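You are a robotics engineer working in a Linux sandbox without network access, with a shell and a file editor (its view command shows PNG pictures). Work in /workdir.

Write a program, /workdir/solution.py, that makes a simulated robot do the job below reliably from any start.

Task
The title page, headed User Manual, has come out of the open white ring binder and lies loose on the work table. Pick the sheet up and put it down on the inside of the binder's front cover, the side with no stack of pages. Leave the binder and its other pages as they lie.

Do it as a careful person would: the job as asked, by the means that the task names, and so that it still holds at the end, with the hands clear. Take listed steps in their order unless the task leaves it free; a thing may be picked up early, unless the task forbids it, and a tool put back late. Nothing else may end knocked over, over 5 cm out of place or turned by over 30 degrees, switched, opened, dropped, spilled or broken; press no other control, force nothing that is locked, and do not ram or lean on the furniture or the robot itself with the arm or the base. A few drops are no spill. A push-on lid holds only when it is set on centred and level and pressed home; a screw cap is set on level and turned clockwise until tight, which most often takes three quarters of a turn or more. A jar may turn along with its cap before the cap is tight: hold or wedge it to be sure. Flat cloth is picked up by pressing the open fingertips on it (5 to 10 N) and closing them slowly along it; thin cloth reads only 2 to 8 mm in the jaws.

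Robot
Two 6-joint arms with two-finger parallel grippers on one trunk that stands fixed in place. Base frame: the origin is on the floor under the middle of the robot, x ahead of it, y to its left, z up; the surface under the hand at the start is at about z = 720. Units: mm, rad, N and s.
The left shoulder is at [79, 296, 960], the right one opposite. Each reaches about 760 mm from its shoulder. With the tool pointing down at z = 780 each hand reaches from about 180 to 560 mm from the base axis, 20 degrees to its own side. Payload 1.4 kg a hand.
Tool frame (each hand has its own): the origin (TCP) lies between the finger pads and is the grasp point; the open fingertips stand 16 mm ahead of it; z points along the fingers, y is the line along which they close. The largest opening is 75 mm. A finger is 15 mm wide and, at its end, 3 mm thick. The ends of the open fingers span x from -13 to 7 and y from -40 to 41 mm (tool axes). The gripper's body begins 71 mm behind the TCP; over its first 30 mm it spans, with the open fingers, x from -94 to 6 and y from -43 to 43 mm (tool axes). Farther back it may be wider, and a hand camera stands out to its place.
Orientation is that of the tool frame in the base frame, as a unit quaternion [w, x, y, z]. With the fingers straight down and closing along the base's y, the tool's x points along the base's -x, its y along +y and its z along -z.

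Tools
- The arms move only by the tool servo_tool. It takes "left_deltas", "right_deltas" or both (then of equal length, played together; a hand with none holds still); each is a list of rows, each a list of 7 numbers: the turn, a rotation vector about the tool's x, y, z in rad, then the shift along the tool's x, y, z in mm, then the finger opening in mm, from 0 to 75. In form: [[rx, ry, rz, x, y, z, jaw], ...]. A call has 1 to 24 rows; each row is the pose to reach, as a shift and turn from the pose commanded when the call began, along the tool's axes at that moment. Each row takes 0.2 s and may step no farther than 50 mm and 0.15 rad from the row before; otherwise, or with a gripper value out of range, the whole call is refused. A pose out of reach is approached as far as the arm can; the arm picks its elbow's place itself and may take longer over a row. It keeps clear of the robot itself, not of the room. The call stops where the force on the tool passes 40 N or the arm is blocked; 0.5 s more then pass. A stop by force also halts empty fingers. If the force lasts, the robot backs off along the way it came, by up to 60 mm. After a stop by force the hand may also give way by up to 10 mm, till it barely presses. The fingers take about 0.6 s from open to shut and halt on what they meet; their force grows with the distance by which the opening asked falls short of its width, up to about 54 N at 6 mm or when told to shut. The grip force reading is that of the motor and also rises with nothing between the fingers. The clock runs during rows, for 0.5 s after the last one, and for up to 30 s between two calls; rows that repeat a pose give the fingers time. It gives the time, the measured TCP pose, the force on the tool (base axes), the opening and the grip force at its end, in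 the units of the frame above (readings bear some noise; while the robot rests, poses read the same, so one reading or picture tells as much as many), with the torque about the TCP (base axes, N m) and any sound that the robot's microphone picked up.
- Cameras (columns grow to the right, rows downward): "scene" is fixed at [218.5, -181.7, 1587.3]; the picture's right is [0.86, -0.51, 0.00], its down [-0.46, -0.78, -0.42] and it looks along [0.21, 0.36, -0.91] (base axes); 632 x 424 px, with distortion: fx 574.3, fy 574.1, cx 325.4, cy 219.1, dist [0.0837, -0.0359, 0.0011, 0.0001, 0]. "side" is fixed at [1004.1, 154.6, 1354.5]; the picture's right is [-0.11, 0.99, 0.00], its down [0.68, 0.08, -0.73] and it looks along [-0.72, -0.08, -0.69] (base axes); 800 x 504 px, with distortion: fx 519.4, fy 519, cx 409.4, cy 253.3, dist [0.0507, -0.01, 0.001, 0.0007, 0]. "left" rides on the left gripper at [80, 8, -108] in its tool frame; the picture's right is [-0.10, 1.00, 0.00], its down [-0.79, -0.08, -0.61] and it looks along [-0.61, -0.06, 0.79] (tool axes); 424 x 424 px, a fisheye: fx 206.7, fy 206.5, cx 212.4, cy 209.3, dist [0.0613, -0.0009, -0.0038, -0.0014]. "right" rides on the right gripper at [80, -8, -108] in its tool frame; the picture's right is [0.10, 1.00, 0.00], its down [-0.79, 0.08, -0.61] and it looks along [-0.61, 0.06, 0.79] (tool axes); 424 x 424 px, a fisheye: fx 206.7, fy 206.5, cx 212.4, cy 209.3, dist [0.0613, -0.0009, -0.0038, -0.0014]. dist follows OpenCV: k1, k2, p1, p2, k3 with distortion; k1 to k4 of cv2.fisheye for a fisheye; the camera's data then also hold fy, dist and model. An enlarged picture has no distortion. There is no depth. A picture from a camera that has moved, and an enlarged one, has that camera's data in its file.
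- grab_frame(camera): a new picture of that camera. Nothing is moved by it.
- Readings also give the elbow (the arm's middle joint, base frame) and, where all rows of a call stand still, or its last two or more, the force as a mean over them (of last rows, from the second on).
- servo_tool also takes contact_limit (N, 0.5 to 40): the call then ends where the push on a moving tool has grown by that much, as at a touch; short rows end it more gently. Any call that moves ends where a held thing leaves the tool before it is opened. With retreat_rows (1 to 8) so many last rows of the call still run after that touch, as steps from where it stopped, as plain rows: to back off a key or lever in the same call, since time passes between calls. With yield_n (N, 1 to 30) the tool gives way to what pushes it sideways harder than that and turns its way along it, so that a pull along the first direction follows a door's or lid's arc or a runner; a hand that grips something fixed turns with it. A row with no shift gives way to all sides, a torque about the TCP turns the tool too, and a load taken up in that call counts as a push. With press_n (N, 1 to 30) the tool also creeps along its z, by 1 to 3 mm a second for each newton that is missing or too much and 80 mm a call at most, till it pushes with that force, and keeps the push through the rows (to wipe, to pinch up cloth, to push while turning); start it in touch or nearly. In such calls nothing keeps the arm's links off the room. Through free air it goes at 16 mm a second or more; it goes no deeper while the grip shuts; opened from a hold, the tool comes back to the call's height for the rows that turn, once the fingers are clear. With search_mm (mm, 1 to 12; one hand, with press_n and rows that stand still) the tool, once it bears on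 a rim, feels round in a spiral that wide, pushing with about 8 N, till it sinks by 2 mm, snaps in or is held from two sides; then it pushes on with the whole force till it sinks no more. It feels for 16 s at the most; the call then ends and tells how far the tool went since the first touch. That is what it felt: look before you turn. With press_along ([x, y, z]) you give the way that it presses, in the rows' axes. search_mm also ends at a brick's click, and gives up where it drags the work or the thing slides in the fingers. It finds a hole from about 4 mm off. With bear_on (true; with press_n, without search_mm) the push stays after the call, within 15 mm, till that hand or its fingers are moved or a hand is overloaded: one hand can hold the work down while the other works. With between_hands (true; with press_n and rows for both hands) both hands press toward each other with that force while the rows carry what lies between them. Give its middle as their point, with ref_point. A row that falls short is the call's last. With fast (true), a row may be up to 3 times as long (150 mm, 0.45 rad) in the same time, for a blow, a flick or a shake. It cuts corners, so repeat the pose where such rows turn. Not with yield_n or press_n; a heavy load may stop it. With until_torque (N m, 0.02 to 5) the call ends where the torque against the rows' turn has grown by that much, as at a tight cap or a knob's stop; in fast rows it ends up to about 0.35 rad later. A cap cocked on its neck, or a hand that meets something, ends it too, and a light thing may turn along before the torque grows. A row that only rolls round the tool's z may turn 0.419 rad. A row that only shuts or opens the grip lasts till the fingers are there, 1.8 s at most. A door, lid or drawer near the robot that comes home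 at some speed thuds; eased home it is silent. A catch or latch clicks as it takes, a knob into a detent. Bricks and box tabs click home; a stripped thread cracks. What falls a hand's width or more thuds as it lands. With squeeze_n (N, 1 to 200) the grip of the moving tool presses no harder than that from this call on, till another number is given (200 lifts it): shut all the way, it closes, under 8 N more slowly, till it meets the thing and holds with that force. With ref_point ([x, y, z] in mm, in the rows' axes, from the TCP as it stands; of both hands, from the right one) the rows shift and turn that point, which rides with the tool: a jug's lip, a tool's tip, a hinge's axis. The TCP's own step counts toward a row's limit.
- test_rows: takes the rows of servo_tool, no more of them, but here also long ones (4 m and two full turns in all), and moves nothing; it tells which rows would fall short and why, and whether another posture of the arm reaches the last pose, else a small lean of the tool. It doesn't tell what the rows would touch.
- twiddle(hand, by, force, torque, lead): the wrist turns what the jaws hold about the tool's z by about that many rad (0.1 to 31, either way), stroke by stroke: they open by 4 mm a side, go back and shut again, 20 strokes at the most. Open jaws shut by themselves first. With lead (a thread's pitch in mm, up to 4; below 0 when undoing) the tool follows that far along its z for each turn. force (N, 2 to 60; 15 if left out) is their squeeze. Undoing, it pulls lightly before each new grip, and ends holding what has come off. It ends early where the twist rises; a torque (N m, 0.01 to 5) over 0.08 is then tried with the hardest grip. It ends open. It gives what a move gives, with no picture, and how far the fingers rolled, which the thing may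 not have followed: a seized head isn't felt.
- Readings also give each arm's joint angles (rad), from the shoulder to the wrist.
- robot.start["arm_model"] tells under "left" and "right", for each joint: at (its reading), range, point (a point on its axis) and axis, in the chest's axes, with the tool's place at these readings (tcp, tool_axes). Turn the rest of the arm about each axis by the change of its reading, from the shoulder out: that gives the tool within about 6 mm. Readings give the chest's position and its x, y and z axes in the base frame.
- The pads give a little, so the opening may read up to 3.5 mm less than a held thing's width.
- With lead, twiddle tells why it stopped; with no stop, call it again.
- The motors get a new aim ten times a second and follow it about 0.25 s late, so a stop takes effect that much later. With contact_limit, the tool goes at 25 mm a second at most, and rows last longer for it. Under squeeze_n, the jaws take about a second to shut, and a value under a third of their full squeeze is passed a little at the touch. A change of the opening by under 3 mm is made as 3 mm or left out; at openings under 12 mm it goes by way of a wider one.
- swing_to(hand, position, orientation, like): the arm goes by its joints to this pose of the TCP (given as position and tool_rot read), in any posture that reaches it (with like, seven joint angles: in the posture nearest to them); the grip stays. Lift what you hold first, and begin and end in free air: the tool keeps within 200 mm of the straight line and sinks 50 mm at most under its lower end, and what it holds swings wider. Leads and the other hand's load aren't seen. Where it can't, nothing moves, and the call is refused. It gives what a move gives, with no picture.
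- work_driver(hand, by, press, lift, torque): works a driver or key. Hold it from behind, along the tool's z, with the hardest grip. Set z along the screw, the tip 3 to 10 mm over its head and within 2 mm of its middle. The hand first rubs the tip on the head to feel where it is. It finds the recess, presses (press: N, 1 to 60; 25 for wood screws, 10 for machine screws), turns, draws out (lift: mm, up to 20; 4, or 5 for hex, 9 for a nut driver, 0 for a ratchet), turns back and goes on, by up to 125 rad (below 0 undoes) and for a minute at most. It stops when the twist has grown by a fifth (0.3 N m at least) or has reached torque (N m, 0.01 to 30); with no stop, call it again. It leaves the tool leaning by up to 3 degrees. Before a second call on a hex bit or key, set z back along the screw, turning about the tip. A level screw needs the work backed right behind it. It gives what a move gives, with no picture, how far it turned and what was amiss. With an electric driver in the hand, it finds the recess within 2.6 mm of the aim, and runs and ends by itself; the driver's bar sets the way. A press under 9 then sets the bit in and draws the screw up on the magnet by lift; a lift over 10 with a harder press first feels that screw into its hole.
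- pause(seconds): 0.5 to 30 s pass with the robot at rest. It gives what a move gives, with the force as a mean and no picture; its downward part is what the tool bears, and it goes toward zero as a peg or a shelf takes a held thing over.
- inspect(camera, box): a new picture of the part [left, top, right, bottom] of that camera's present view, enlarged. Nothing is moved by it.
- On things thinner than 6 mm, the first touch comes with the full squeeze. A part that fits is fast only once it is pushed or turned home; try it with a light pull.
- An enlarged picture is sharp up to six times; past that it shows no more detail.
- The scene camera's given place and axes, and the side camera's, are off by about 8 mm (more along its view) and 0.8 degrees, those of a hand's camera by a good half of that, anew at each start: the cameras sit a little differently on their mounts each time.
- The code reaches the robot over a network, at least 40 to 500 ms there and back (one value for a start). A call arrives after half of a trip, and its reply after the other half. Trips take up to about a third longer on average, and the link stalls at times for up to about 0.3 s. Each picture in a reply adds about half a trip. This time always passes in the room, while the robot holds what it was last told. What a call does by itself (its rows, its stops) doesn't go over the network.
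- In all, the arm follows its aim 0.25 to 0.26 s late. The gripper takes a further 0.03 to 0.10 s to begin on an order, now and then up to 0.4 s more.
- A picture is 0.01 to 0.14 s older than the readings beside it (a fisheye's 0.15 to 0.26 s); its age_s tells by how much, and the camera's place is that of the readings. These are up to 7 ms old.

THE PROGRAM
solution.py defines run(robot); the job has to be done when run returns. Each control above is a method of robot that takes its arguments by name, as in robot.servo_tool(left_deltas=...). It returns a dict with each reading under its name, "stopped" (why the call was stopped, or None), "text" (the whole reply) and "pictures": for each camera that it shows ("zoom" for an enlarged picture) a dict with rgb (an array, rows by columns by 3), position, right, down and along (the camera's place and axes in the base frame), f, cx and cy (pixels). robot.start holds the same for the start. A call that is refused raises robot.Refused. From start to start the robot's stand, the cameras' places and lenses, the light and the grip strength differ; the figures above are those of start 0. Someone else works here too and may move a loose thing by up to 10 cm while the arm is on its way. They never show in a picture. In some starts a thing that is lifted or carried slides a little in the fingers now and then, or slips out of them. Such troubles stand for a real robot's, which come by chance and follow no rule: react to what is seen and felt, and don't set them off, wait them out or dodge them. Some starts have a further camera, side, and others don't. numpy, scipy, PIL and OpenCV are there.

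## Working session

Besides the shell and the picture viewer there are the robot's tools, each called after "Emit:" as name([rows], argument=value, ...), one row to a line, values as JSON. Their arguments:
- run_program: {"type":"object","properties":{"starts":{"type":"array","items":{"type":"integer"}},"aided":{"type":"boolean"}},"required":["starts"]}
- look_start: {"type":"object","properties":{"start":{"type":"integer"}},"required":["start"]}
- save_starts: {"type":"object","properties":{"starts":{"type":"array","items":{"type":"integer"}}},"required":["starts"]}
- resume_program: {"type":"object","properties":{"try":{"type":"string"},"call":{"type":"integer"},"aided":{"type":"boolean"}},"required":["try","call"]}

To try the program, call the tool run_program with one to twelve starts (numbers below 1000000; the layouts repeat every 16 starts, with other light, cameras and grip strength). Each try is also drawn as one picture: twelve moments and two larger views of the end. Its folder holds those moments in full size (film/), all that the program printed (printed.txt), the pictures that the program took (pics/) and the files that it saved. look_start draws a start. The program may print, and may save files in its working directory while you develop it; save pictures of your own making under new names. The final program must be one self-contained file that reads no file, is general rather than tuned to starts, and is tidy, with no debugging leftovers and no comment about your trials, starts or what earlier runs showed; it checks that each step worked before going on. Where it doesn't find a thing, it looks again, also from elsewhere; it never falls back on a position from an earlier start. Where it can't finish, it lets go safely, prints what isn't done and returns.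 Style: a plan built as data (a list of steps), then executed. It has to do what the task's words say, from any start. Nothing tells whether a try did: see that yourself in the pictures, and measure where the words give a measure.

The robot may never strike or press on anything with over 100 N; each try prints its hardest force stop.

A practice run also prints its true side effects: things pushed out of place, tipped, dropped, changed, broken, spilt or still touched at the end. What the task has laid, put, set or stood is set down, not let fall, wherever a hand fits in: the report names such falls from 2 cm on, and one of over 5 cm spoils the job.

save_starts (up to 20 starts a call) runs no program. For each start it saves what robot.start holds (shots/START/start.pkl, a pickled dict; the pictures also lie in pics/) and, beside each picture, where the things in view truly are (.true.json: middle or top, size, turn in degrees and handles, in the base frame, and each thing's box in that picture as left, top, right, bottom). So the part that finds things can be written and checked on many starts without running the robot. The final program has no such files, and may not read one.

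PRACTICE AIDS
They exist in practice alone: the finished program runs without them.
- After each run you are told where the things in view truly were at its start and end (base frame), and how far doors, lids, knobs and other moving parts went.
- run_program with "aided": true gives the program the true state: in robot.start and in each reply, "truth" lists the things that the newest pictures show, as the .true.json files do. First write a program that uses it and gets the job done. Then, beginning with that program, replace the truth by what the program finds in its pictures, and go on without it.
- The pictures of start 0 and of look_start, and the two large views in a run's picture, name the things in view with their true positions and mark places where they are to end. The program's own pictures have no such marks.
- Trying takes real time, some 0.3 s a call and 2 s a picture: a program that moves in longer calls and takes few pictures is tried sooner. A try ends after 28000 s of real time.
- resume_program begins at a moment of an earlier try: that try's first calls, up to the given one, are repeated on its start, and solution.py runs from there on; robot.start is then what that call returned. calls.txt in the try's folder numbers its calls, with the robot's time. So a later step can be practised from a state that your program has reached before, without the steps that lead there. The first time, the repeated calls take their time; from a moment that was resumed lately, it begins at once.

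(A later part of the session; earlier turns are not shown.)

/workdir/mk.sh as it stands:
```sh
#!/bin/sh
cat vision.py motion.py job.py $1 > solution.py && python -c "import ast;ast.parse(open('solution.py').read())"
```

Emit:
run_program(starts=[100,101,102,103,104,105])

```text
start 100: the program ran to its end; ended at 146 s after 77 calls; force stops 0; side effects: none; picture: runs/021_start100/film.png
truly, at the start (base frame, mm): user manual page middle [701.0, 118.0, 720.0], its own corners [[552.0, 203.0, 720.0], [574.0, -12.0, 720.0], [851.0, 17.0, 720.0], [829.0, 232.0, 720.0]], 100% lying open; open front cover of the binder top [338.0, 68.0, 723.0], turned 96.0 degrees; binder ring half middle [351.0, -67.0, 743.0], turned to -0.0 degrees (shut 0.0, open 20.0); binder ring half middle [349.0, -46.0, 743.0], turned to -0.0 degrees (shut 0.0, open 20.0); ring binder middle [350.0, -57.0, 724.0], turned 96.0 degrees; important information page middle [359.0, -158.0, 727.0], its own corners [[211.0, -71.0, 732.0], [231.0, -286.0, 725.0], [508.0, -261.0, 725.0], [489.0, -46.0, 732.0]], 100% lying open; setting up page middle [361.0, -158.0, 726.0], its own corners [[212.0, -72.0, 731.0], [233.0, -287.0, 725.0], [511.0, -259.0, 725.0], [490.0, -44.0, 731.0]], 100% lying open; daily checks page middle [360.0, -157.0, 726.0], its own corners [[212.0, -72.0, 731.0], [233.0, -286.0, 724.0], [510.0, -259.0, 724.0], [490.0, -45.0, 731.0]], 100% lying open; service record page middle [359.0, -157.0, 725.0], its own corners [[211.0, -71.0, 731.0], [231.0, -285.0, 724.0], [509.0, -260.0, 724.0], [489.0, -45.0, 730.0]], 100% lying open; spare parts page middle [361.0, -157.0, 725.0], its own corners [[212.0, -72.0, 730.0], [234.0, -287.0, 724.0], [512.0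, -258.0, 724.0], [490.0, -44.0, 730.0]], 100% lying open; fault log page middle [359.0, -157.0, 725.0], its own corners [[211.0, -71.0, 729.0], [231.0, -285.0, 724.0], [509.0, -260.0, 724.0], [489.0, -45.0, 729.0]], 100% lying open; ring lever middle [204.0, -71.0, 731.0], turned to -0.0 degrees (shut 0.0, open 40.0); binder back cover middle [364.0, -199.0, 721.0], turned to 0.0 degrees (shut 97.0, open 0.0); binder front cover middle [337.0, 86.0, 721.0], turned to 0.0 degrees (shut 97.0, open 0.0); ring lever middle [497.0, -42.0, 731.0], turned to -0.0 degrees (shut 0.0, open 40.0); ballpoint pen middle [638.0, -255.0, 725.0], turned 41.0 degrees
truly, at the end (base frame, mm): user manual page middle [338.0, 84.0, 723.0], its own corners [[189.0, 168.0, 723.0], [213.0, -47.0, 723.0], [490.0, -16.0, 723.0], [466.0, 199.0, 723.0]], 100% lying open; open front cover of the binder top [338.0, 68.0, 723.0], turned 96.0 degrees; binder front cover middle [337.0, 86.0, 721.0], turned to 0.0 degrees (shut 97.0, open 0.0); binder back cover middle [364.0, -199.0, 721.0], turned to 0.0 degrees (shut 97.0, open 0.0); important information page middle [359.0, -158.0, 727.0], its own corners [[211.0, -71.0, 732.0], [231.0, -286.0, 726.0], [508.0, -261.0, 725.0], [489.0, -46.0, 732.0]], 100% lying open; setting up page middle [361.0, -158.0, 726.0], its own corners [[212.0, -72.0, 731.0], [233.0, -287.0, 725.0], [511.0, -259.0, 725.0], [490.0, -44.0, 732.0]], 100% lying open; spare parts page middle [361.0, -157.0, 725.0], its own corners [[212.0, -72.0, 730.0], [234.0, -287.0, 724.0], [512.0, -258.0, 724.0], [490.0, -44.0, 730.0]], 100% lying open; eraser middle [500.0, -600.0, 726.0], turned 90.0 degrees; ring lever middle [204.0, -71.0, 731.0], turned to -0.0 degrees (shut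 0.0, open 40.0); binder ring half middle [351.0, -67.0, 743.0], turned to -0.0 degrees (shut 0.0, open 20.0); binder ring half middle [349.0, -46.0, 743.0], turned to -0.0 degrees (shut 0.0, open 20.0)
truly, parts that move: binder ring half turns from 0 (shut) to 20 (open) degrees: -0 at the start, -0 to -0 on the way, -0 at the end; binder ring half turns from 0 (shut) to 20 (open) degrees: -0 at the start, -0 to -0 on the way, -0 at the end; ring lever turns from 0 (shut) to 40 (open) degrees: -0 at the start, -0 to -0 on the way, -0 at the end; binder back cover turns from 97 (shut) to 0 (open) degrees: 0 at the start, 0 to 0 on the way, 0 at the end; binder front cover turns from 97 (shut) to 0 (open) degrees: 0 at the start, 0 to 0 on the way, 0 at the end; ring lever turns from 0 (shut) to 40 (open) degrees: -0 at the start, -0 to -0 on the way, -0 at the end; ring lever turns from 0 (shut) to 40 (open) degrees: -0 at the start, -0 to -0 on the way, -0 at the end; pen button slides from 0 (shut) to 6 (open) mm: -0 at the start, -0 to -0 on the way, -0 at the end
The title page lies on the inside of the front cover.

start 101: the program ran to its end; ended at 266 s after 158 calls; force stops 0; side effects: none; picture: runs/021_start101/film.png
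truly, at the start (base frame, mm): user manual page middle [651.0, 168.0, 720.0], its own corners [[502.0, 253.0, 720.0], [524.0, 38.0, 720.0], [801.0, 67.0, 720.0], [779.0, 282.0, 720.0]], 100% lying open; open front cover of the binder top [288.0, 118.0, 723.0], turned 96.0 degrees; binder ring half middle [301.0, -17.0, 743.0], turned to -0.0 degrees (shut 0.0, open 20.0); binder ring half middle [299.0, 4.0, 743.0], turned to -0.0 degrees (shut 0.0, open 20.0); ring binder middle [300.0, -6.0, 724.0], turned 96.0 degrees; binder front cover middle [287.0, 136.0, 721.0], turned to 0.0 degrees (shut 97.0, open 0.0); important information page middle [309.0, -108.0, 727.0], its own corners [[161.0, -21.0, 732.0], [181.0, -236.0, 725.0], [459.0, -211.0, 725.0], [439.0, 4.0, 732.0]], 100% lying open; setting up page middle [311.0, -107.0, 726.0], its own corners [[162.0, -22.0, 731.0], [183.0, -237.0, 725.0], [461.0, -209.0, 725.0], [440.0, 6.0, 731.0]], 100% lying open; daily checks page middle [310.0, -107.0, 726.0], its own corners [[162.0, -21.0, 731.0], [183.0, -236.0, 724.0], [460.0, -209.0, 724.0], [440.0, 5.0, 731.0]], 100% lying open; service record page middle [309.0, -107.0, 725.0], its own corners [[162.0, -20.0, 731.0], [181.0, -235.0, 724.0], [459.0, -210.0, 724.0], [439.0, 5.0, 730.0]], 100% lying open; spare parts page middle [311.0, -107.0, 725.0], its own corners [[162.0, -22.0, 730.0], [184.0, -237.0, 724.0], [462.0, -208.0, 724.0], [440.0, 7.0, 730.0]], 100% lying open; fault log page middle [310.0, -107.0, 725.0], its own corners [[161.0, -20.0, 729.0], [181.0, -235.0, 724.0], [459.0, -210.0, 724.0], [439.0, 5.0, 729.0]], 100% lying open; ring lever middle [154.0, -21.0, 731.0], turned to -0.0 degrees (shut 0.0, open 40.0); binder back cover middle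 [314.0, -149.0, 721.0], turned to 0.0 degrees (shut 97.0, open 0.0); ring lever middle [447.0, 8.0, 731.0], turned to -0.0 degrees (shut 0.0, open 40.0); ballpoint pen middle [588.0, -205.0, 725.0], turned 41.0 degrees
truly, at the end (base frame, mm): user manual page middle [283.0, 135.0, 723.0], its own corners [[136.0, 224.0, 723.0], [153.0, 9.0, 723.0], [432.0, 31.0, 723.0], [414.0, 247.0, 723.0]], 100% lying open; open front cover of the binder top [285.0, 116.0, 723.0], turned 96.0 degrees; binder front cover middle [283.0, 135.0, 721.0], turned to 0.0 degrees (shut 97.0, open 0.0); eraser middle [450.0, -550.0, 726.0], turned 90.0 degrees; binder back cover middle [313.0, -150.0, 721.0], turned to 0.0 degrees (shut 97.0, open 0.0); binder ring half middle [297.0, 3.0, 743.0], turned to -0.0 degrees (shut 0.0, open 20.0); important information page middle [308.0, -109.0, 727.0], its own corners [[160.0, -23.0, 731.0], [181.0, -238.0, 726.0], [458.0, -210.0, 725.0], [437.0, 4.0, 731.0]], 100% lying open; setting up page middle [310.0, -108.0, 726.0], its own corners [[160.0, -24.0, 730.0], [183.0, -239.0, 725.0], [461.0, -208.0, 725.0], [437.0, 6.0, 731.0]], 100% lying open; daily checks page middle [309.0, -108.0, 726.0], its own corners [[160.0, -24.0, 730.0], [183.0, -238.0, 724.0], [460.0, -209.0, 724.0], [437.0, 6.0, 730.0]], 100% lying open; service record page middle [308.0, -108.0, 725.0], its own corners [[160.0, -23.0, 730.0], [181.0, -237.0, 724.0], [458.0, -210.0, 724.0], [437.0, 5.0, 730.0]], 100% lying open; fault log page middle [308.0, -108.0, 725.0], its own corners [[159.0, -23.0, 729.0], [181.0, -237.0, 724.0], [459.0, -209.0, 724.0], [437.0, 5.0, 729.0]], 100% lying open; spare parts page middle [310.0, -108.0, 725.0], its own corners [[160.0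, -24.0, 729.0], [184.0, -238.0, 724.0], [461.0, -207.0, 724.0], [437.0, 7.0, 730.0]], 100% lying open; binder ring half middle [299.0, -19.0, 743.0], turned to -0.0 degrees (shut 0.0, open 20.0); ring lever middle [445.0, 8.0, 731.0], turned to -0.0 degrees (shut 0.0, open 40.0); ring binder middle [298.0, -8.0, 724.0], turned 96.0 degrees; highlighter middle [605.0, -550.0, 728.0], turned 90.0 degrees
truly, parts that move: binder ring half turns from 0 (shut) to 20 (open) degrees: -0 at the start, -0 to -0 on the way, -0 at the end; binder ring half turns from 0 (shut) to 20 (open) degrees: -0 at the start, -0 to -0 on the way, -0 at the end; binder front cover turns from 97 (shut) to 0 (open) degrees: 0 at the start, 0 to 0 on the way, 0 at the end; ring lever turns from 0 (shut) to 40 (open) degrees: -0 at the start, -0 to -0 on the way, -0 at the end; binder back cover turns from 97 (shut) to 0 (open) degrees: 0 at the start, 0 to 0 on the way, 0 at the end; ring lever turns from 0 (shut) to 40 (open) degrees: -0 at the start, -0 to -0 on the way, -0 at the end; ring lever turns from 0 (shut) to 40 (open) degrees: -0 at the start, -0 to -0 on the way, -0 at the end; binder ring half turns from 0 (shut) to 20 (open) degrees: -0 at the start, -0 to -0 on the way, -0 at the end
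The title page lies on the inside of the front cover.

start 102: the program ran to its end; ended at 239 s after 132 calls; force stops 0; side effects: none; picture: runs/021_start102/film.png
truly, at the start (base frame, mm): user manual page middle [701.0, 218.0, 720.0], its own corners [[552.0, 303.0, 720.0], [574.0, 88.0, 720.0], [851.0, 117.0, 720.0], [829.0, 332.0, 720.0]], 100% lying open; open front cover of the binder top [338.0, 168.0, 723.0], turned 96.0 degrees; binder ring half middle [351.0, 33.0, 743.0], turned to -0.0 degrees (shut 0.0, open 20.0); binder ring half middle [349.0, 54.0, 743.0], turned to -0.0 degrees (shut 0.0, open 20.0); ring lever middle [204.0, 29.0, 731.0], turned to -0.0 degrees (shut 0.0, open 40.0); ring binder middle [350.0, 43.0, 724.0], turned 96.0 degrees; important information page middle [359.0, -58.0, 727.0], its own corners [[211.0, 29.0, 732.0], [231.0, -186.0, 725.0], [508.0, -161.0, 725.0], [489.0, 54.0, 732.0]], 100% lying open; setting up page middle [361.0, -58.0, 726.0], its own corners [[212.0, 28.0, 731.0], [233.0, -187.0, 725.0], [511.0, -159.0, 725.0], [490.0, 56.0, 731.0]], 100% lying open; service record page middle [359.0, -57.0, 725.0], its own corners [[211.0, 29.0, 731.0], [231.0, -185.0, 724.0], [509.0, -160.0, 724.0], [489.0, 55.0, 730.0]], 100% lying open; daily checks page middle [360.0, -57.0, 726.0], its own corners [[212.0, 28.0, 731.0], [233.0, -186.0, 724.0], [510.0, -159.0, 724.0], [490.0, 55.0, 731.0]], 100% lying open; fault log page middle [359.0, -57.0, 725.0], its own corners [[211.0, 29.0, 729.0], [231.0, -185.0, 724.0], [509.0, -160.0, 724.0], [489.0, 55.0, 729.0]], 100% lying open; spare parts page middle [361.0, -57.0, 725.0], its own corners [[212.0, 28.0, 730.0], [234.0, -187.0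, 724.0], [512.0, -158.0, 724.0], [490.0, 56.0, 730.0]], 100% lying open; warranty page middle [360.0, -57.0, 724.0], its own corners [[212.0, 29.0, 729.0], [232.0, -186.0, 723.0], [510.0, -159.0, 723.0], [489.0, 56.0, 729.0]], 100% lying open; binder front cover middle [337.0, 186.0, 721.0], turned to 0.0 degrees (shut 97.0, open 0.0); binder back cover middle [364.0, -99.0, 721.0], turned to 0.0 degrees (shut 97.0, open 0.0); ring lever middle [497.0, 58.0, 731.0], turned to -0.0 degrees (shut 0.0, open 40.0)
truly, at the end (base frame, mm): user manual page middle [336.0, 188.0, 723.0], its own corners [[190.0, 280.0, 723.0], [203.0, 64.0, 723.0], [482.0, 80.0, 723.0], [469.0, 296.0, 723.0]], 100% lying open; open front cover of the binder top [338.0, 168.0, 723.0], turned 96.0 degrees; binder front cover middle [337.0, 186.0, 721.0], turned to 0.0 degrees (shut 97.0, open 0.0); binder ring half middle [349.0, 54.0, 743.0], turned to -0.0 degrees (shut 0.0, open 20.0); eraser middle [500.0, -500.0, 726.0], turned 90.0 degrees; binder ring half middle [352.0, 33.0, 743.0], turned to -0.0 degrees (shut 0.0, open 20.0); ring binder middle [350.0, 43.0, 724.0], turned 96.0 degrees; ring lever middle [497.0, 58.0, 731.0], turned to -0.0 degrees (shut 0.0, open 40.0); ring lever middle [204.0, 29.0, 731.0], turned to -0.0 degrees (shut 0.0, open 40.0); binder back cover middle [364.0, -99.0, 721.0], turned to 0.0 degrees (shut 97.0, open 0.0); important information page middle [359.0, -58.0, 727.0], its own corners [[212.0, 29.0, 731.0], [231.0, -186.0, 726.0], [508.0, -161.0, 725.0], [489.0, 54.0, 732.0]], 100% lying open; setting up page middle [361.0, -58.0, 726.0], its own corners [[212.0, 28.0, 731.0], [233.0, -187.0, 725.0], [511.0, -159.0, 725.0], [490.0, 55.0, 732.0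]], 100% lying open; service record page middle [359.0, -57.0, 725.0], its own corners [[212.0, 30.0, 731.0], [231.0, -185.0, 724.0], [509.0, -160.0, 724.0], [489.0, 54.0, 730.0]], 100% lying open; spare parts page middle [361.0, -57.0, 725.0], its own corners [[212.0, 28.0, 729.0], [234.0, -187.0, 724.0], [512.0, -158.0, 724.0], [490.0, 56.0, 730.0]], 100% lying open; warranty page middle [360.0, -57.0, 724.0], its own corners [[212.0, 29.0, 729.0], [232.0, -186.0, 723.0], [510.0, -159.0, 723.0], [490.0, 55.0, 729.0]], 100% lying open
truly, parts that move: binder ring half turns from 0 (shut) to 20 (open) degrees: -0 at the start, -0 to -0 on the way, -0 at the end; binder ring half turns from 0 (shut) to 20 (open) degrees: -0 at the start, -0 to -0 on the way, -0 at the end; ring lever turns from 0 (shut) to 40 (open) degrees: -0 at the start, -0 to -0 on the way, -0 at the end; binder front cover turns from 97 (shut) to 0 (open) degrees: 0 at the start, 0 to 0 on the way, 0 at the end; binder back cover turns from 97 (shut) to 0 (open) degrees: 0 at the start, 0 to 0 on the way, 0 at the end; ring lever turns from 0 (shut) to 40 (open) degrees: -0 at the start, -0 to -0 on the way, -0 at the end; ring lever turns from 0 (shut) to 40 (open) degrees: -0 at the start, -0 to -0 on the way, -0 at the end; pen button slides from 0 (shut) to 6 (open) mm: -0 at the start, -0 to -0 on the way, -0 at the end
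The title page lies on the inside of the front cover.

start 103: the program ran to its end; ended at 168 s after 80 calls; force stops 0; side effects: none; picture: runs/021_start103/film.png
truly, at the start (base frame, mm): user manual page middle [751.0, 168.0, 720.0], its own corners [[602.0, 253.0, 720.0], [624.0, 38.0, 720.0], [901.0, 67.0, 720.0], [879.0, 282.0, 720.0]], 100% lying open; open front cover of the binder top [388.0, 118.0, 723.0], turned 96.0 degrees; ring lever middle [254.0, -21.0, 731.0], turned to -0.0 degrees (shut 0.0, open 40.0); binder ring half middle [401.0, -17.0, 743.0], turned to -0.0 degrees (shut 0.0, open 20.0); binder ring half middle [399.0, 4.0, 743.0], turned to -0.0 degrees (shut 0.0, open 20.0); ring binder middle [400.0, -6.0, 724.0], turned 96.0 degrees; binder front cover middle [387.0, 136.0, 721.0], turned to 0.0 degrees (shut 97.0, open 0.0); important information page middle [409.0, -108.0, 727.0], its own corners [[261.0, -21.0, 732.0], [281.0, -236.0, 725.0], [559.0, -211.0, 725.0], [539.0, 4.0, 732.0]], 100% lying open; service record page middle [409.0, -107.0, 725.0], its own corners [[262.0, -20.0, 731.0], [281.0, -235.0, 724.0], [559.0, -210.0, 724.0], [539.0, 5.0, 730.0]], 100% lying open; setting up page middle [411.0, -107.0, 726.0], its own corners [[262.0, -22.0, 731.0], [283.0, -237.0, 725.0], [561.0, -209.0, 725.0], [540.0, 6.0, 731.0]], 100% lying open; daily checks page middle [410.0, -107.0, 726.0], its own corners [[262.0, -21.0, 731.0], [283.0, -236.0, 724.0], [560.0, -209.0, 724.0], [540.0, 6.0, 731.0]], 100% lying open; fault log page middle [410.0, -107.0, 725.0], its own corners [[261.0, -20.0, 729.0], [281.0, -235.0, 724.0], [559.0, -210.0, 724.0], [539.0, 5.0, 729.0]], 100% lying open; spare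 parts page middle [411.0, -107.0, 725.0], its own corners [[262.0, -22.0, 730.0], [284.0, -237.0, 724.0], [562.0, -208.0, 724.0], [540.0, 7.0, 730.0]], 100% lying open; warranty page middle [410.0, -107.0, 724.0], its own corners [[262.0, -21.0, 729.0], [282.0, -236.0, 723.0], [560.0, -209.0, 723.0], [539.0, 6.0, 729.0]], 100% lying open; binder back cover middle [414.0, -149.0, 721.0], turned to 0.0 degrees (shut 97.0, open 0.0); ring lever middle [547.0, 8.0, 731.0], turned to -0.0 degrees (shut 0.0, open 40.0)
truly, at the end (base frame, mm): user manual page middle [383.0, 138.0, 723.0], its own corners [[233.0, 222.0, 723.0], [258.0, 7.0, 723.0], [535.0, 39.0, 723.0], [510.0, 253.0, 723.0]], 100% lying open; open front cover of the binder top [388.0, 118.0, 723.0], turned 96.0 degrees; binder front cover middle [387.0, 136.0, 721.0], turned to 0.0 degrees (shut 97.0, open 0.0); binder ring half middle [399.0, 4.0, 743.0], turned to -0.0 degrees (shut 0.0, open 20.0); binder back cover middle [414.0, -149.0, 721.0], turned to 0.0 degrees (shut 97.0, open 0.0); eraser middle [550.0, -550.0, 726.0], turned 90.0 degrees; binder ring half middle [401.0, -17.0, 743.0], turned to -0.0 degrees (shut 0.0, open 20.0); ring binder middle [400.0, -6.0, 724.0], turned 96.0 degrees; important information page middle [409.0, -108.0, 727.0], its own corners [[261.0, -21.0, 732.0], [281.0, -236.0, 726.0], [559.0, -211.0, 725.0], [539.0, 4.0, 732.0]], 100% lying open; setting up page middle [411.0, -107.0, 726.0], its own corners [[262.0, -22.0, 731.0], [283.0, -237.0, 725.0], [561.0, -209.0, 725.0], [540.0, 6.0, 732.0]], 100% lying open; service record page middle [409.0, -107.0, 726.0], its own corners [[261.0, -20.0, 731.0], [281.0, -235.0, 724.0], [559.0, -210.0, 724.0], [539.0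, 5.0, 730.0]], 100% lying open; fault log page middle [410.0, -107.0, 725.0], its own corners [[261.0, -20.0, 729.0], [281.0, -235.0, 724.0], [559.0, -210.0, 724.0], [539.0, 5.0, 729.0]], 100% lying open; spare parts page middle [411.0, -107.0, 725.0], its own corners [[262.0, -22.0, 730.0], [284.0, -236.0, 724.0], [562.0, -208.0, 724.0], [540.0, 7.0, 730.0]], 100% lying open; ring lever middle [254.0, -21.0, 731.0], turned to -0.0 degrees (shut 0.0, open 40.0)
truly, parts that move: ring lever turns from 0 (shut) to 40 (open) degrees: -0 at the start, -0 to -0 on the way, -0 at the end; binder ring half turns from 0 (shut) to 20 (open) degrees: -0 at the start, -0 to -0 on the way, -0 at the end; binder ring half turns from 0 (shut) to 20 (open) degrees: -0 at the start, -0 to -0 on the way, -0 at the end; binder front cover turns from 97 (shut) to 0 (open) degrees: 0 at the start, 0 to 0 on the way, 0 at the end; binder back cover turns from 97 (shut) to 0 (open) degrees: 0 at the start, 0 to 0 on the way, 0 at the end; ring lever turns from 0 (shut) to 40 (open) degrees: -0 at the start, -0 to -0 on the way, -0 at the end; ring lever turns from 0 (shut) to 40 (open) degrees: -0 at the start, -0 to -0 on the way, -0 at the end; pen button slides from 0 (shut) to 6 (open) mm: -0 at the start, -0 to -0 on the way, -0 at the end
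The title page lies on the inside of the front cover.

start 104: the program ran to its end; ended at 146 s after 72 calls; force stops 0; side effects: none; picture: runs/021_start104/film.png
truly, at the start (base frame, mm): user manual page middle [701.0, 118.0, 720.0], its own corners [[552.0, 203.0, 720.0], [574.0, -12.0, 720.0], [851.0, 17.0, 720.0], [829.0, 232.0, 720.0]], 100% lying open; open front cover of the binder top [338.0, 68.0, 723.0], turned 96.0 degrees; binder ring half middle [349.0, -46.0, 743.0], turned to -0.0 degrees (shut 0.0, open 20.0); binder ring half middle [352.0, -67.0, 743.0], turned to -0.0 degrees (shut 0.0, open 20.0); ring lever middle [204.0, -71.0, 731.0], turned to -0.0 degrees (shut 0.0, open 40.0); ring binder middle [350.0, -56.0, 724.0], turned 96.0 degrees; binder front cover middle [337.0, 86.0, 721.0], turned to 0.0 degrees (shut 97.0, open 0.0); important information page middle [359.0, -158.0, 727.0], its own corners [[211.0, -71.0, 732.0], [231.0, -286.0, 725.0], [509.0, -261.0, 725.0], [489.0, -46.0, 732.0]], 100% lying open; setting up page middle [361.0, -157.0, 726.0], its own corners [[212.0, -72.0, 731.0], [233.0, -287.0, 725.0], [511.0, -259.0, 725.0], [490.0, -44.0, 731.0]], 100% lying open; service record page middle [359.0, -157.0, 725.0], its own corners [[212.0, -70.0, 731.0], [231.0, -285.0, 724.0], [509.0, -260.0, 724.0], [489.0, -45.0, 730.0]], 100% lying open; daily checks page middle [360.0, -157.0, 726.0], its own corners [[212.0, -71.0, 731.0], [233.0, -286.0, 724.0], [510.0, -259.0, 724.0], [490.0, -44.0, 731.0]], 100% lying open; fault log page middle [360.0, -157.0, 725.0], its own corners [[211.0, -70.0, 729.0], [231.0, -285.0, 724.0], [509.0, -260.0, 724.0], [489.0, -45.0, 729.0]], 100% lying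 open; spare parts page middle [361.0, -157.0, 725.0], its own corners [[212.0, -72.0, 730.0], [234.0, -287.0, 724.0], [512.0, -258.0, 724.0], [490.0, -43.0, 730.0]], 100% lying open; warranty page middle [360.0, -157.0, 724.0], its own corners [[212.0, -71.0, 729.0], [232.0, -286.0, 723.0], [510.0, -259.0, 723.0], [489.0, -44.0, 729.0]], 100% lying open; binder back cover middle [364.0, -199.0, 721.0], turned to 0.0 degrees (shut 97.0, open 0.0); ring lever middle [497.0, -42.0, 731.0], turned to -0.0 degrees (shut 0.0, open 40.0)
truly, at the end (base frame, mm): user manual page middle [336.0, 87.0, 723.0], its own corners [[187.0, 173.0, 723.0], [209.0, -42.0, 723.0], [486.0, -14.0, 723.0], [464.0, 201.0, 723.0]], 100% lying open; open front cover of the binder top [338.0, 68.0, 723.0], turned 96.0 degrees; binder front cover middle [337.0, 86.0, 721.0], turned to 0.0 degrees (shut 97.0, open 0.0); binder back cover middle [364.0, -199.0, 721.0], turned to 0.0 degrees (shut 97.0, open 0.0); important information page middle [359.0, -158.0, 727.0], its own corners [[211.0, -71.0, 732.0], [231.0, -286.0, 726.0], [509.0, -261.0, 725.0], [489.0, -46.0, 732.0]], 100% lying open; setting up page middle [361.0, -157.0, 726.0], its own corners [[212.0, -72.0, 731.0], [233.0, -287.0, 725.0], [511.0, -259.0, 725.0], [490.0, -44.0, 732.0]], 100% lying open; service record page middle [359.0, -157.0, 726.0], its own corners [[212.0, -70.0, 731.0], [231.0, -285.0, 724.0], [509.0, -260.0, 724.0], [489.0, -45.0, 730.0]], 100% lying open; daily checks page middle [360.0, -157.0, 726.0], its own corners [[212.0, -71.0, 731.0], [233.0, -286.0, 724.0], [510.0, -259.0, 724.0], [490.0, -44.0, 731.0]], 100% lying open; fault log page middle [360.0, -157.0, 725.0], its own corners [[211.0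, -70.0, 729.0], [231.0, -285.0, 724.0], [509.0, -260.0, 724.0], [489.0, -45.0, 729.0]], 100% lying open; spare parts page middle [361.0, -157.0, 725.0], its own corners [[212.0, -72.0, 730.0], [234.0, -287.0, 724.0], [512.0, -258.0, 724.0], [490.0, -43.0, 730.0]], 100% lying open; warranty page middle [360.0, -157.0, 724.0], its own corners [[212.0, -71.0, 729.0], [232.0, -286.0, 723.0], [510.0, -259.0, 723.0], [489.0, -44.0, 729.0]], 100% lying open; eraser middle [500.0, -600.0, 726.0], turned 90.0 degrees; binder ring half middle [349.0, -46.0, 743.0], turned to -0.0 degrees (shut 0.0, open 20.0); ring lever middle [204.0, -71.0, 731.0], turned to -0.0 degrees (shut 0.0, open 40.0); binder ring half middle [352.0, -67.0, 743.0], turned to -0.0 degrees (shut 0.0, open 20.0)
truly, parts that move: binder ring half turns from 0 (shut) to 20 (open) degrees: -0 at the start, -0 to -0 on the way, -0 at the end; binder ring half turns from 0 (shut) to 20 (open) degrees: -0 at the start, -0 to -0 on the way, -0 at the end; ring lever turns from 0 (shut) to 40 (open) degrees: -0 at the start, -0 to -0 on the way, -0 at the end; binder front cover turns from 97 (shut) to 0 (open) degrees: 0 at the start, 0 to 0 on the way, 0 at the end; binder back cover turns from 97 (shut) to 0 (open) degrees: 0 at the start, 0 to 0 on the way, 0 at the end; ring lever turns from 0 (shut) to 40 (open) degrees: -0 at the start, -0 to -0 on the way, -0 at the end; ring lever turns from 0 (shut) to 40 (open) degrees: -0 at the start, -0 to -0 on the way, -0 at the end; pen button slides from 0 (shut) to 6 (open) mm: -0 at the start, -0 to -0 on the way, -0 at the end
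The title page lies on the inside of the front cover.

start 105: the program ran to its end; ended at 150 s after 91 calls; force stops 0; side effects: none; picture: runs/021_start105/film.png
truly, at the start (base frame, mm): user manual page middle [651.0, 168.0, 720.0], its own corners [[502.0, 253.0, 720.0], [524.0, 38.0, 720.0], [801.0, 67.0, 720.0], [779.0, 282.0, 720.0]], 100% lying open; open front cover of the binder top [288.0, 118.0, 723.0], turned 96.0 degrees; binder ring half middle [301.0, -17.0, 743.0], turned to -0.0 degrees (shut 0.0, open 20.0); binder ring half middle [299.0, 4.0, 743.0], turned to -0.0 degrees (shut 0.0, open 20.0); ring binder middle [300.0, -6.0, 724.0], turned 96.0 degrees; binder front cover middle [287.0, 136.0, 721.0], turned to 0.0 degrees (shut 97.0, open 0.0); important information page middle [309.0, -108.0, 727.0], its own corners [[161.0, -21.0, 732.0], [181.0, -236.0, 725.0], [459.0, -211.0, 725.0], [439.0, 4.0, 732.0]], 100% lying open; setting up page middle [311.0, -107.0, 726.0], its own corners [[162.0, -22.0, 731.0], [183.0, -237.0, 725.0], [461.0, -209.0, 725.0], [440.0, 6.0, 731.0]], 100% lying open; daily checks page middle [310.0, -107.0, 726.0], its own corners [[162.0, -21.0, 731.0], [183.0, -236.0, 724.0], [460.0, -209.0, 724.0], [440.0, 5.0, 731.0]], 100% lying open; service record page middle [309.0, -107.0, 725.0], its own corners [[162.0, -20.0, 731.0], [181.0, -235.0, 724.0], [459.0, -210.0, 724.0], [439.0, 5.0, 730.0]], 100% lying open; spare parts page middle [311.0, -107.0, 725.0], its own corners [[162.0, -22.0, 730.0], [184.0, -237.0, 724.0], [462.0, -208.0, 724.0], [440.0, 7.0, 730.0]], 100% lying open; fault log page middle [310.0, -107.0, 725.0], its own corners [[161.0, -20.0, 729.0], [181.0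, -235.0, 724.0], [459.0, -210.0, 724.0], [439.0, 5.0, 729.0]], 100% lying open; ring lever middle [154.0, -21.0, 731.0], turned to -0.0 degrees (shut 0.0, open 40.0); binder back cover middle [314.0, -149.0, 721.0], turned to 0.0 degrees (shut 97.0, open 0.0); ring lever middle [447.0, 8.0, 731.0], turned to -0.0 degrees (shut 0.0, open 40.0); ballpoint pen middle [588.0, -205.0, 725.0], turned 41.0 degrees
truly, at the end (base frame, mm): user manual page middle [291.0, 137.0, 724.0], its own corners [[145.0, 227.0, 723.0], [160.0, 11.0, 723.0], [439.0, 32.0, 723.0], [423.0, 247.0, 724.0]], 100% lying open; open front cover of the binder top [288.0, 118.0, 723.0], turned 96.0 degrees; binder front cover middle [287.0, 136.0, 721.0], turned to 0.0 degrees (shut 97.0, open 0.0); eraser middle [450.0, -550.0, 726.0], turned 90.0 degrees; binder back cover middle [314.0, -149.0, 721.0], turned to 0.0 degrees (shut 97.0, open 0.0); important information page middle [309.0, -108.0, 727.0], its own corners [[161.0, -21.0, 732.0], [181.0, -236.0, 726.0], [459.0, -211.0, 725.0], [439.0, 4.0, 732.0]], 100% lying open; setting up page middle [311.0, -107.0, 726.0], its own corners [[162.0, -22.0, 731.0], [183.0, -237.0, 725.0], [461.0, -209.0, 725.0], [440.0, 6.0, 732.0]], 100% lying open; service record page middle [309.0, -107.0, 726.0], its own corners [[162.0, -20.0, 731.0], [181.0, -235.0, 724.0], [459.0, -210.0, 724.0], [439.0, 5.0, 730.0]], 100% lying open; spare parts page middle [311.0, -107.0, 725.0], its own corners [[162.0, -22.0, 730.0], [184.0, -237.0, 724.0], [462.0, -208.0, 724.0], [440.0, 7.0, 730.0]], 100% lying open; binder ring half middle [299.0, 4.0, 743.0], turned to -0.0 degrees (shut 0.0, open 20.0); binder ring half middle [301.0, -17.0, 743.0], turned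 to -0.0 degrees (shut 0.0, open 20.0); ring lever middle [447.0, 8.0, 731.0], turned to -0.0 degrees (shut 0.0, open 40.0); ring binder middle [300.0, -6.0, 724.0], turned 96.0 degrees; highlighter middle [605.0, -550.0, 728.0], turned 90.0 degrees
truly, parts that move: binder ring half turns from 0 (shut) to 20 (open) degrees: -0 at the start, -0 to -0 on the way, -0 at the end; binder ring half turns from 0 (shut) to 20 (open) degrees: -0 at the start, -0 to -0 on the way, -0 at the end; binder front cover turns from 97 (shut) to 0 (open) degrees: 0 at the start, 0 to 0 on the way, 0 at the end; ring lever turns from 0 (shut) to 40 (open) degrees: -0 at the start, -0 to -0 on the way, -0 at the end; binder back cover turns from 97 (shut) to 0 (open) degrees: 0 at the start, 0 to 0 on the way, 0 at the end; ring lever turns from 0 (shut) to 40 (open) degrees: -0 at the start, -0 to -0 on the way, -0 at the end; pen button slides from 0 (shut) to 6 (open) mm: -0 at the start, -0 to -0 on the way, -0 at the end; ring lever turns from 0 (shut) to 40 (open) degrees: -0 at the start, -0 to -0 on the way, -0 at the end
The title page lies on the inside of the front cover.
```

View /workdir/runs/021_start101/film.png

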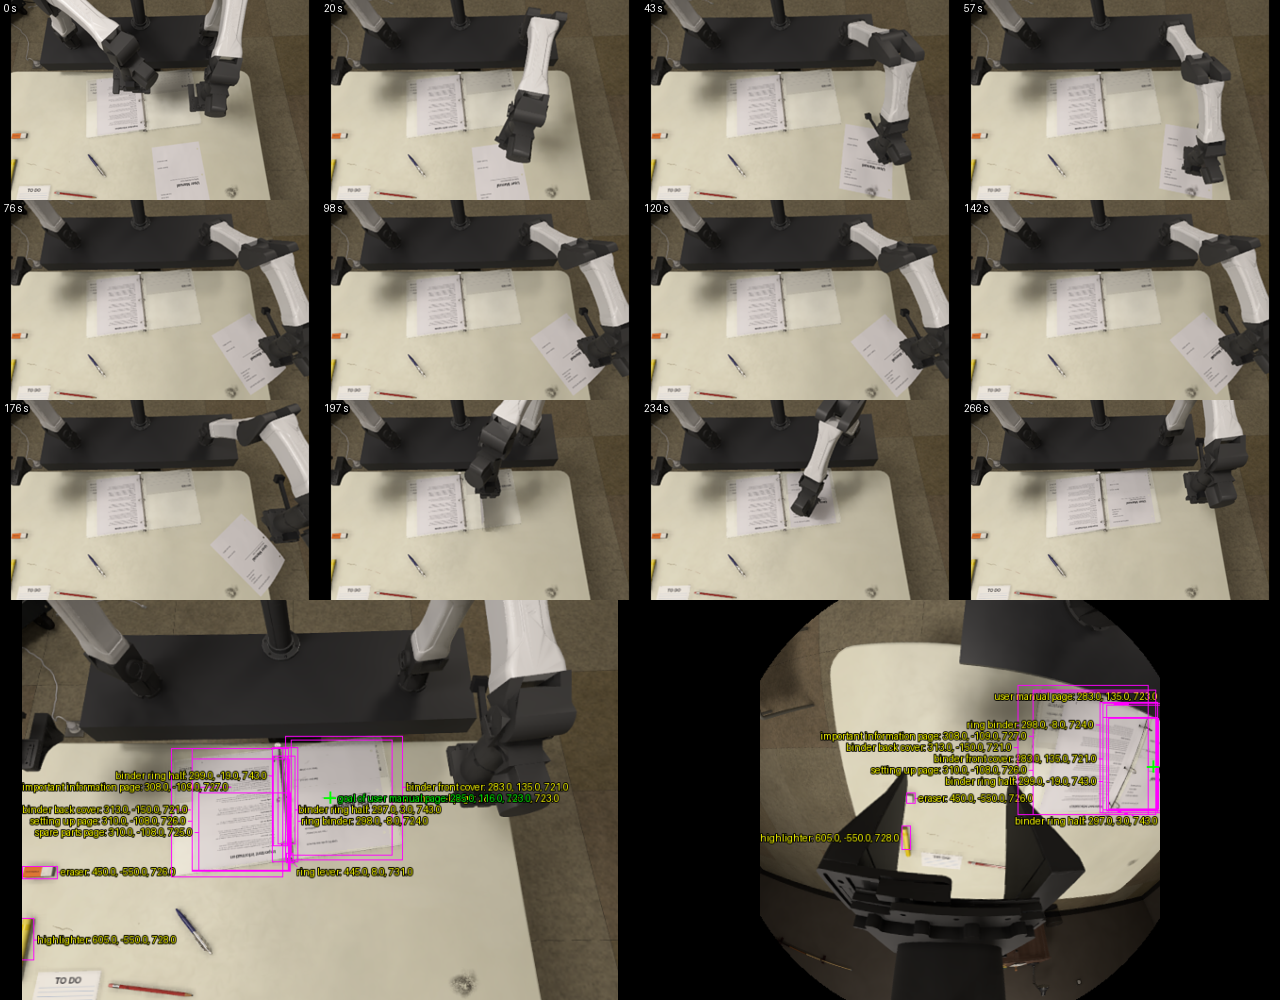

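```bash
cd /workdir && ls runs/021_start101 runs/021_start101/pics | head -70; cut -c1-150 runs/021_start101/calls.txt | sed -n 1,170p | awk '{print}' | cut -c1-110 | head -30
```

```text
runs/021_start101:
calls.txt
film
film.png
pics
printed.txt
solution.py

runs/021_start101/pics:
000_left.json
000_left.png
000_right.json
000_right.png
000_scene.json
000_scene.png
000_side.json
000_side.png
006_left.json
006_left.png
010_left.json
010_left.png
014_left.json
014_left.png
016_left.json
016_left.png
031_left.json
031_left.png
034_left.json
034_left.png
047_left.json
047_left.png
050_left.json
050_left.png
062_left.json
062_left.png
065_left.json
065_left.png
077_left.json
077_left.png
080_left.json
080_left.png
092_left.json
092_left.png
095_left.json
095_left.png
106_left.json
106_left.png
110_left.json
110_left.png
113_left.json
113_left.png
145_left.json
145_left.png
147_left.json
147_left.png
167_left.json
167_left.png
169_left.json
169_left.png
187_left.json
187_left.png
1 2.7 s servo_tool
2 3.5 s servo_tool
3 5.2 s servo_tool
4 6.0 s servo_tool
5 6.2 s grab_frame
6 14.6 s servo_tool
7 15.5 s servo_tool
8 15.6 s grab_frame
9 20.1 s servo_tool
10 20.9 s servo_tool
11 21.1 s grab_frame
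12 24.7 s servo_tool
13 24.9 s grab_frame
14 28.9 s servo_tool
15 30.8 s servo_tool
16 31.6 s servo_tool
17 32.5 s servo_tool
18 38.1 s servo_tool
19 40.0 s servo_tool
20 40.8 s servo_tool
21 43.3 s servo_tool
22 44.9 s servo_tool
23 46.6 s servo_tool
24 47.4 s servo_tool
25 47.6 s grab_frame
26 50.9 s servo_tool
27 51.1 s grab_frame
28 55.1 s servo_tool
29 57.2 s servo_tool
30 58.0 s servo_tool
```

```bash
cd /workdir && cat debug.py | head -90; ./mk.sh debug.py
```

```text
# ---- debug wrapper
import pickle, re, sys, time
from PIL import Image
_log = open("log.txt", "w")
def _p(*a):
    print(*a, file=_log); _log.flush()
def _f(p):
    return "None" if p is None else f"({p[0]:.0f} {p[1]:.0f} {np.degrees(p[2]):.1f})"
def _truth(reply):
    out = {}
    for t in reply.get("truth") or []:
        if t["name"] == "user manual page":
            C = np.array(t["own_corners"]); a = (C[2] - C[1]) + (C[3] - C[0])
            out["sheet"] = np.array([*C.mean(0)[:2], np.arctan2(a[1], a[0])]); out["C"] = C; out["top"] = t["top_z"]; out["open"] = t["lies_open"]
        if t["name"] == "ring binder":
            out["binder"] = np.array([*t["centre"][:2], np.radians(t["yaw"] - 90.4)])
    return out
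_follow = Arm.follow
def _follow2(self, poses, **kw):
    ok = _follow(self, poses, **kw); r = self.reply; t = _truth(r); s = self.side
    caller = sys._getframe(1)
    while caller.f_code.co_name in ("go", "shift", "rest"): caller = caller.f_back
    extra = [l for l in r["text"].split("\n") if not re.match(r"(left_|right_|chest |time_s)[\w ]*:|(left|right) joints allow", l)]
    _p(f"  {caller.f_code.co_name} t={r['time_s']} aim={self.aim[0].round().tolist()} off={(self.pose[0]-self.aim[0]).round().tolist()} F={np.round(r[s+'_force']).tolist()} gap={self.gap}",
       f"S={_f(t['sheet'])} z={t['C'][:,2].astype(int).tolist()} top={t['top']:.0f} open={t['open']}" if "sheet" in t else "", "" if ok else f"CUT q={r[s+'_joint angles']}", r["stopped"] or "", extra or "")
    return ok
Arm.follow = _follow2
_n = [0]
def _picture(self):
    reply = {**self.hand.reply, **self.robot.grab_frame(camera="left")}
    _n[0] += 1
    keep = {k: v for k, v in reply.items() if k != "text"}
    keep["job"] = {k: getattr(self, k) for k in ("binder", "sheet", "edge")}; keep["caller"] = sys._getframe(1).f_code.co_name + "/" + sys._getframe(2).f_code.co_name
    pickle.dump(keep, open(f"v{_n[0]:02d}.pkl", "wb"))
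    v = View(reply["pictures"]["left"], reply); v.t = _truth(reply); v.n = _n[0]
    return v
Job.picture = _picture
_agreement = agreement
def agreement(view, b, s):
    seen = _agreement(view, b, s); t = view.t
    _p(f"LOOK {view.n} {sys._getframe(2).f_code.co_name} B={_f(b)} S={_f(s)} rel={_f(relative(b,s))} E={_f(find_edge(view))}", [np.round(x, 2).tolist() for x in seen.values()], "err", np.degrees(view.error[:2]).round(1).tolist(), view.error[2].round(1),
       "| dB", _f(b - t["binder"]) if "binder" in t else "", "dS", _f(s - t["sheet"]) if "sheet" in t else "", "truerel", _f(relative(t["binder"], t["sheet"])) if "sheet" in t and "binder" in t else "")
    return seen
```

Emit:
run_program(starts=[101,102], aided=true)

```text
start 101: the program ran to its end; ended at 201 s after 130 calls; force stops 0; side effects: none; picture: runs/022_start101/film.png
truly, at the start (base frame, mm): user manual page middle [651.0, 168.0, 720.0], its own corners [[502.0, 253.0, 720.0], [524.0, 38.0, 720.0], [801.0, 67.0, 720.0], [779.0, 282.0, 720.0]], 100% lying open; open front cover of the binder top [288.0, 118.0, 723.0], turned 96.0 degrees; binder ring half middle [301.0, -17.0, 743.0], turned to -0.0 degrees (shut 0.0, open 20.0); binder ring half middle [299.0, 4.0, 743.0], turned to -0.0 degrees (shut 0.0, open 20.0); ring binder middle [300.0, -6.0, 724.0], turned 96.0 degrees; binder front cover middle [287.0, 136.0, 721.0], turned to 0.0 degrees (shut 97.0, open 0.0); important information page middle [309.0, -108.0, 727.0], its own corners [[161.0, -21.0, 732.0], [181.0, -236.0, 725.0], [459.0, -211.0, 725.0], [439.0, 4.0, 732.0]], 100% lying open; setting up page middle [311.0, -107.0, 726.0], its own corners [[162.0, -22.0, 731.0], [183.0, -237.0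, 725.0], [461.0, -209.0, 725.0], [440.0, 6.0, 731.0]], 100% lying open; daily checks page middle [310.0, -107.0, 726.0], its own corners [[162.0, -21.0, 731.0], [183.0, -236.0, 724.0], [460.0, -209.0, 724.0], [440.0, 5.0, 731.0]], 100% lying open; service record page middle [309.0, -107.0, 725.0], its own corners [[162.0, -20.0, 731.0], [181.0, -235.0, 724.0], [459.0, -210.0, 724.0], [439.0, 5.0, 730.0]], 100% lying open; spare parts page middle [311.0, -107.0, 725.0], its own corners [[162.0, -22.0, 730.0], [184.0, -237.0, 724.0], [462.0, -208.0, 724.0], [440.0, 7.0, 730.0]], 100% lying open; fault log page middle [310.0, -107.0, 725.0], its own corners [[161.0, -20.0, 729.0], [181.0, -235.0, 724.0], [459.0, -210.0, 724.0], [439.0, 5.0, 729.0]], 100% lying open; ring lever middle [154.0, -21.0, 731.0], turned to -0.0 degrees (shut 0.0, open 40.0); binder back cover middle [314.0, -149.0, 721.0], turned to 0.0 degrees (shut 97.0, open 0.0); ring lever middle [447.0, 8.0, 731.0], turned to -0.0 degrees (shut 0.0, open 40.0); ballpoint pen middle [588.0, -205.0, 725.0], turned 41.0 degrees
truly, at the end (base frame, mm): user manual page middle [276.0, 132.0, 723.0], its own corners [[127.0, 218.0, 723.0], [149.0, 3.0, 723.0], [426.0, 31.0, 723.0], [405.0, 245.0, 723.0]], 100% lying open; open front cover of the binder top [278.0, 111.0, 723.0], turned 97.0 degrees; binder front cover middle [276.0, 129.0, 721.0], turned to 0.0 degrees (shut 97.0, open 0.0); eraser middle [450.0, -550.0, 726.0], turned 90.0 degrees; binder back cover middle [313.0, -155.0, 721.0], turned to 0.0 degrees (shut 97.0, open 0.0); important information page middle [307.0, -113.0, 727.0], its own corners [[156.0, -31.0, 731.0], [182.0, -245.0, 726.0], [459.0, -211.0, 725.0], [433.0, 3.0, 731.0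]], 100% lying open; setting up page middle [308.0, -113.0, 726.0], its own corners [[157.0, -32.0, 731.0], [185.0, -246.0, 725.0], [462.0, -209.0, 725.0], [434.0, 5.0, 730.0]], 100% lying open; daily checks page middle [308.0, -113.0, 726.0], its own corners [[157.0, -32.0, 730.0], [185.0, -245.0, 724.0], [461.0, -210.0, 724.0], [433.0, 4.0, 730.0]], 100% lying open; service record page middle [307.0, -113.0, 725.0], its own corners [[156.0, -31.0, 730.0], [183.0, -245.0, 724.0], [460.0, -211.0, 724.0], [433.0, 4.0, 729.0]], 100% lying open; spare parts page middle [309.0, -112.0, 725.0], its own corners [[157.0, -32.0, 730.0], [186.0, -246.0, 724.0], [462.0, -208.0, 724.0], [434.0, 5.0, 729.0]], 100% lying open; binder ring half middle [293.0, -2.0, 743.0], turned to -0.0 degrees (shut 0.0, open 20.0); ring lever middle [440.0, 6.0, 731.0], turned to -0.0 degrees (shut 0.0, open 40.0); binder ring half middle [296.0, -24.0, 743.0], turned to -0.0 degrees (shut 0.0, open 20.0); ring binder middle [294.0, -13.0, 724.0], turned 97.0 degrees; highlighter middle [605.0, -550.0, 728.0], turned 90.0 degrees
truly, parts that move: binder ring half turns from 0 (shut) to 20 (open) degrees: -0 at the start, -0 to -0 on the way, -0 at the end; binder ring half turns from 0 (shut) to 20 (open) degrees: -0 at the start, -0 to -0 on the way, -0 at the end; binder front cover turns from 97 (shut) to 0 (open) degrees: 0 at the start, 0 to 0 on the way, 0 at the end; ring lever turns from 0 (shut) to 40 (open) degrees: -0 at the start, -0 to -0 on the way, -0 at the end; binder back cover turns from 97 (shut) to 0 (open) degrees: 0 at the start, 0 to 0 on the way, 0 at the end; ring lever turns from 0 (shut) to 40 (open) degrees: -0 at the start, -0 to -0 on the way, -0 at the end; ring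 lever turns from 0 (shut) to 40 (open) degrees: -0 at the start, -0 to -0 on the way, -0 at the end; binder ring half turns from 0 (shut) to 20 (open) degrees: -0 at the start, -0 to -0 on the way, -0 at the end
The title page lies on the inside of the front cover.

start 102: the program ran to its end; ended at 161 s after 79 calls; force stops 0; side effects: none; picture: runs/022_start102/film.png
truly, at the start (base frame, mm): user manual page middle [701.0, 218.0, 720.0], its own corners [[552.0, 303.0, 720.0], [574.0, 88.0, 720.0], [851.0, 117.0, 720.0], [829.0, 332.0, 720.0]], 100% lying open; open front cover of the binder top [338.0, 168.0, 723.0], turned 96.0 degrees; binder ring half middle [351.0, 33.0, 743.0], turned to -0.0 degrees (shut 0.0, open 20.0); binder ring half middle [349.0, 54.0, 743.0], turned to -0.0 degrees (shut 0.0, open 20.0); ring lever middle [204.0, 29.0, 731.0], turned to -0.0 degrees (shut 0.0, open 40.0); ring binder middle [350.0, 43.0, 724.0], turned 96.0 degrees; important information page middle [359.0, -58.0, 727.0], its own corners [[211.0, 29.0, 732.0], [231.0, -186.0, 725.0], [508.0, -161.0, 725.0], [489.0, 54.0, 732.0]], 100% lying open; setting up page middle [361.0, -58.0, 726.0], its own corners [[212.0, 28.0, 731.0], [233.0, -187.0, 725.0], [511.0, -159.0, 725.0], [490.0, 56.0, 731.0]], 100% lying open; service record page middle [359.0, -57.0, 725.0], its own corners [[211.0, 29.0, 731.0], [231.0, -185.0, 724.0], [509.0, -160.0, 724.0], [489.0, 55.0, 730.0]], 100% lying open; daily checks page middle [360.0, -57.0, 726.0], its own corners [[212.0, 28.0, 731.0], [233.0, -186.0, 724.0], [510.0, -159.0, 724.0], [490.0, 55.0, 731.0]], 100% lying open; fault log page middle [359.0, -57.0, 725.0], its own corners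 [[211.0, 29.0, 729.0], [231.0, -185.0, 724.0], [509.0, -160.0, 724.0], [489.0, 55.0, 729.0]], 100% lying open; spare parts page middle [361.0, -57.0, 725.0], its own corners [[212.0, 28.0, 730.0], [234.0, -187.0, 724.0], [512.0, -158.0, 724.0], [490.0, 56.0, 730.0]], 100% lying open; warranty page middle [360.0, -57.0, 724.0], its own corners [[212.0, 29.0, 729.0], [232.0, -186.0, 723.0], [510.0, -159.0, 723.0], [489.0, 56.0, 729.0]], 100% lying open; binder front cover middle [337.0, 186.0, 721.0], turned to 0.0 degrees (shut 97.0, open 0.0); binder back cover middle [364.0, -99.0, 721.0], turned to 0.0 degrees (shut 97.0, open 0.0); ring lever middle [497.0, 58.0, 731.0], turned to -0.0 degrees (shut 0.0, open 40.0)
truly, at the end (base frame, mm): user manual page middle [337.0, 190.0, 723.0], its own corners [[188.0, 276.0, 723.0], [209.0, 61.0, 723.0], [487.0, 88.0, 723.0], [466.0, 303.0, 723.0]], 100% lying open; open front cover of the binder top [338.0, 168.0, 723.0], turned 96.0 degrees; binder front cover middle [337.0, 186.0, 721.0], turned to 0.0 degrees (shut 97.0, open 0.0); binder ring half middle [349.0, 54.0, 743.0], turned to -0.0 degrees (shut 0.0, open 20.0); eraser middle [500.0, -500.0, 726.0], turned 90.0 degrees; binder ring half middle [351.0, 33.0, 743.0], turned to -0.0 degrees (shut 0.0, open 20.0); ring binder middle [350.0, 43.0, 724.0], turned 96.0 degrees; ring lever middle [497.0, 58.0, 731.0], turned to -0.0 degrees (shut 0.0, open 40.0); ring lever middle [204.0, 29.0, 731.0], turned to -0.0 degrees (shut 0.0, open 40.0); binder back cover middle [364.0, -99.0, 721.0], turned to 0.0 degrees (shut 97.0, open 0.0); important information page middle [359.0, -58.0, 727.0], its own corners [[211.0, 29.0, 732.0], [231.0, -186.0, 726.0], [508.0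, -161.0, 725.0], [489.0, 54.0, 732.0]], 100% lying open; setting up page middle [361.0, -58.0, 726.0], its own corners [[212.0, 28.0, 731.0], [233.0, -187.0, 725.0], [511.0, -159.0, 725.0], [490.0, 56.0, 732.0]], 100% lying open; service record page middle [359.0, -57.0, 725.0], its own corners [[211.0, 30.0, 731.0], [231.0, -185.0, 724.0], [509.0, -160.0, 724.0], [489.0, 55.0, 730.0]], 100% lying open; fault log page middle [359.0, -57.0, 725.0], its own corners [[211.0, 30.0, 729.0], [231.0, -185.0, 724.0], [509.0, -160.0, 724.0], [489.0, 55.0, 729.0]], 100% lying open; spare parts page middle [361.0, -57.0, 725.0], its own corners [[212.0, 28.0, 730.0], [234.0, -187.0, 724.0], [512.0, -158.0, 724.0], [490.0, 57.0, 730.0]], 100% lying open; warranty page middle [360.0, -57.0, 724.0], its own corners [[212.0, 29.0, 729.0], [232.0, -186.0, 723.0], [510.0, -159.0, 723.0], [489.0, 56.0, 729.0]], 100% lying open
truly, parts that move: binder ring half turns from 0 (shut) to 20 (open) degrees: -0 at the start, -0 to -0 on the way, -0 at the end; binder ring half turns from 0 (shut) to 20 (open) degrees: -0 at the start, -0 to -0 on the way, -0 at the end; ring lever turns from 0 (shut) to 40 (open) degrees: -0 at the start, -0 to -0 on the way, -0 at the end; binder front cover turns from 97 (shut) to 0 (open) degrees: 0 at the start, 0 to 0 on the way, 0 at the end; binder back cover turns from 97 (shut) to 0 (open) degrees: 0 at the start, 0 to 0 on the way, 0 at the end; ring lever turns from 0 (shut) to 40 (open) degrees: -0 at the start, -0 to -0 on the way, -0 at the end; ring lever turns from 0 (shut) to 40 (open) degrees: -0 at the start, -0 to -0 on the way, -0 at the end; pen button slides from 0 (shut) to 6 (open) mm: -0 at the start, -0 to -0 on the way, -0 at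 the end
The title page lies on the inside of the front cover.
```

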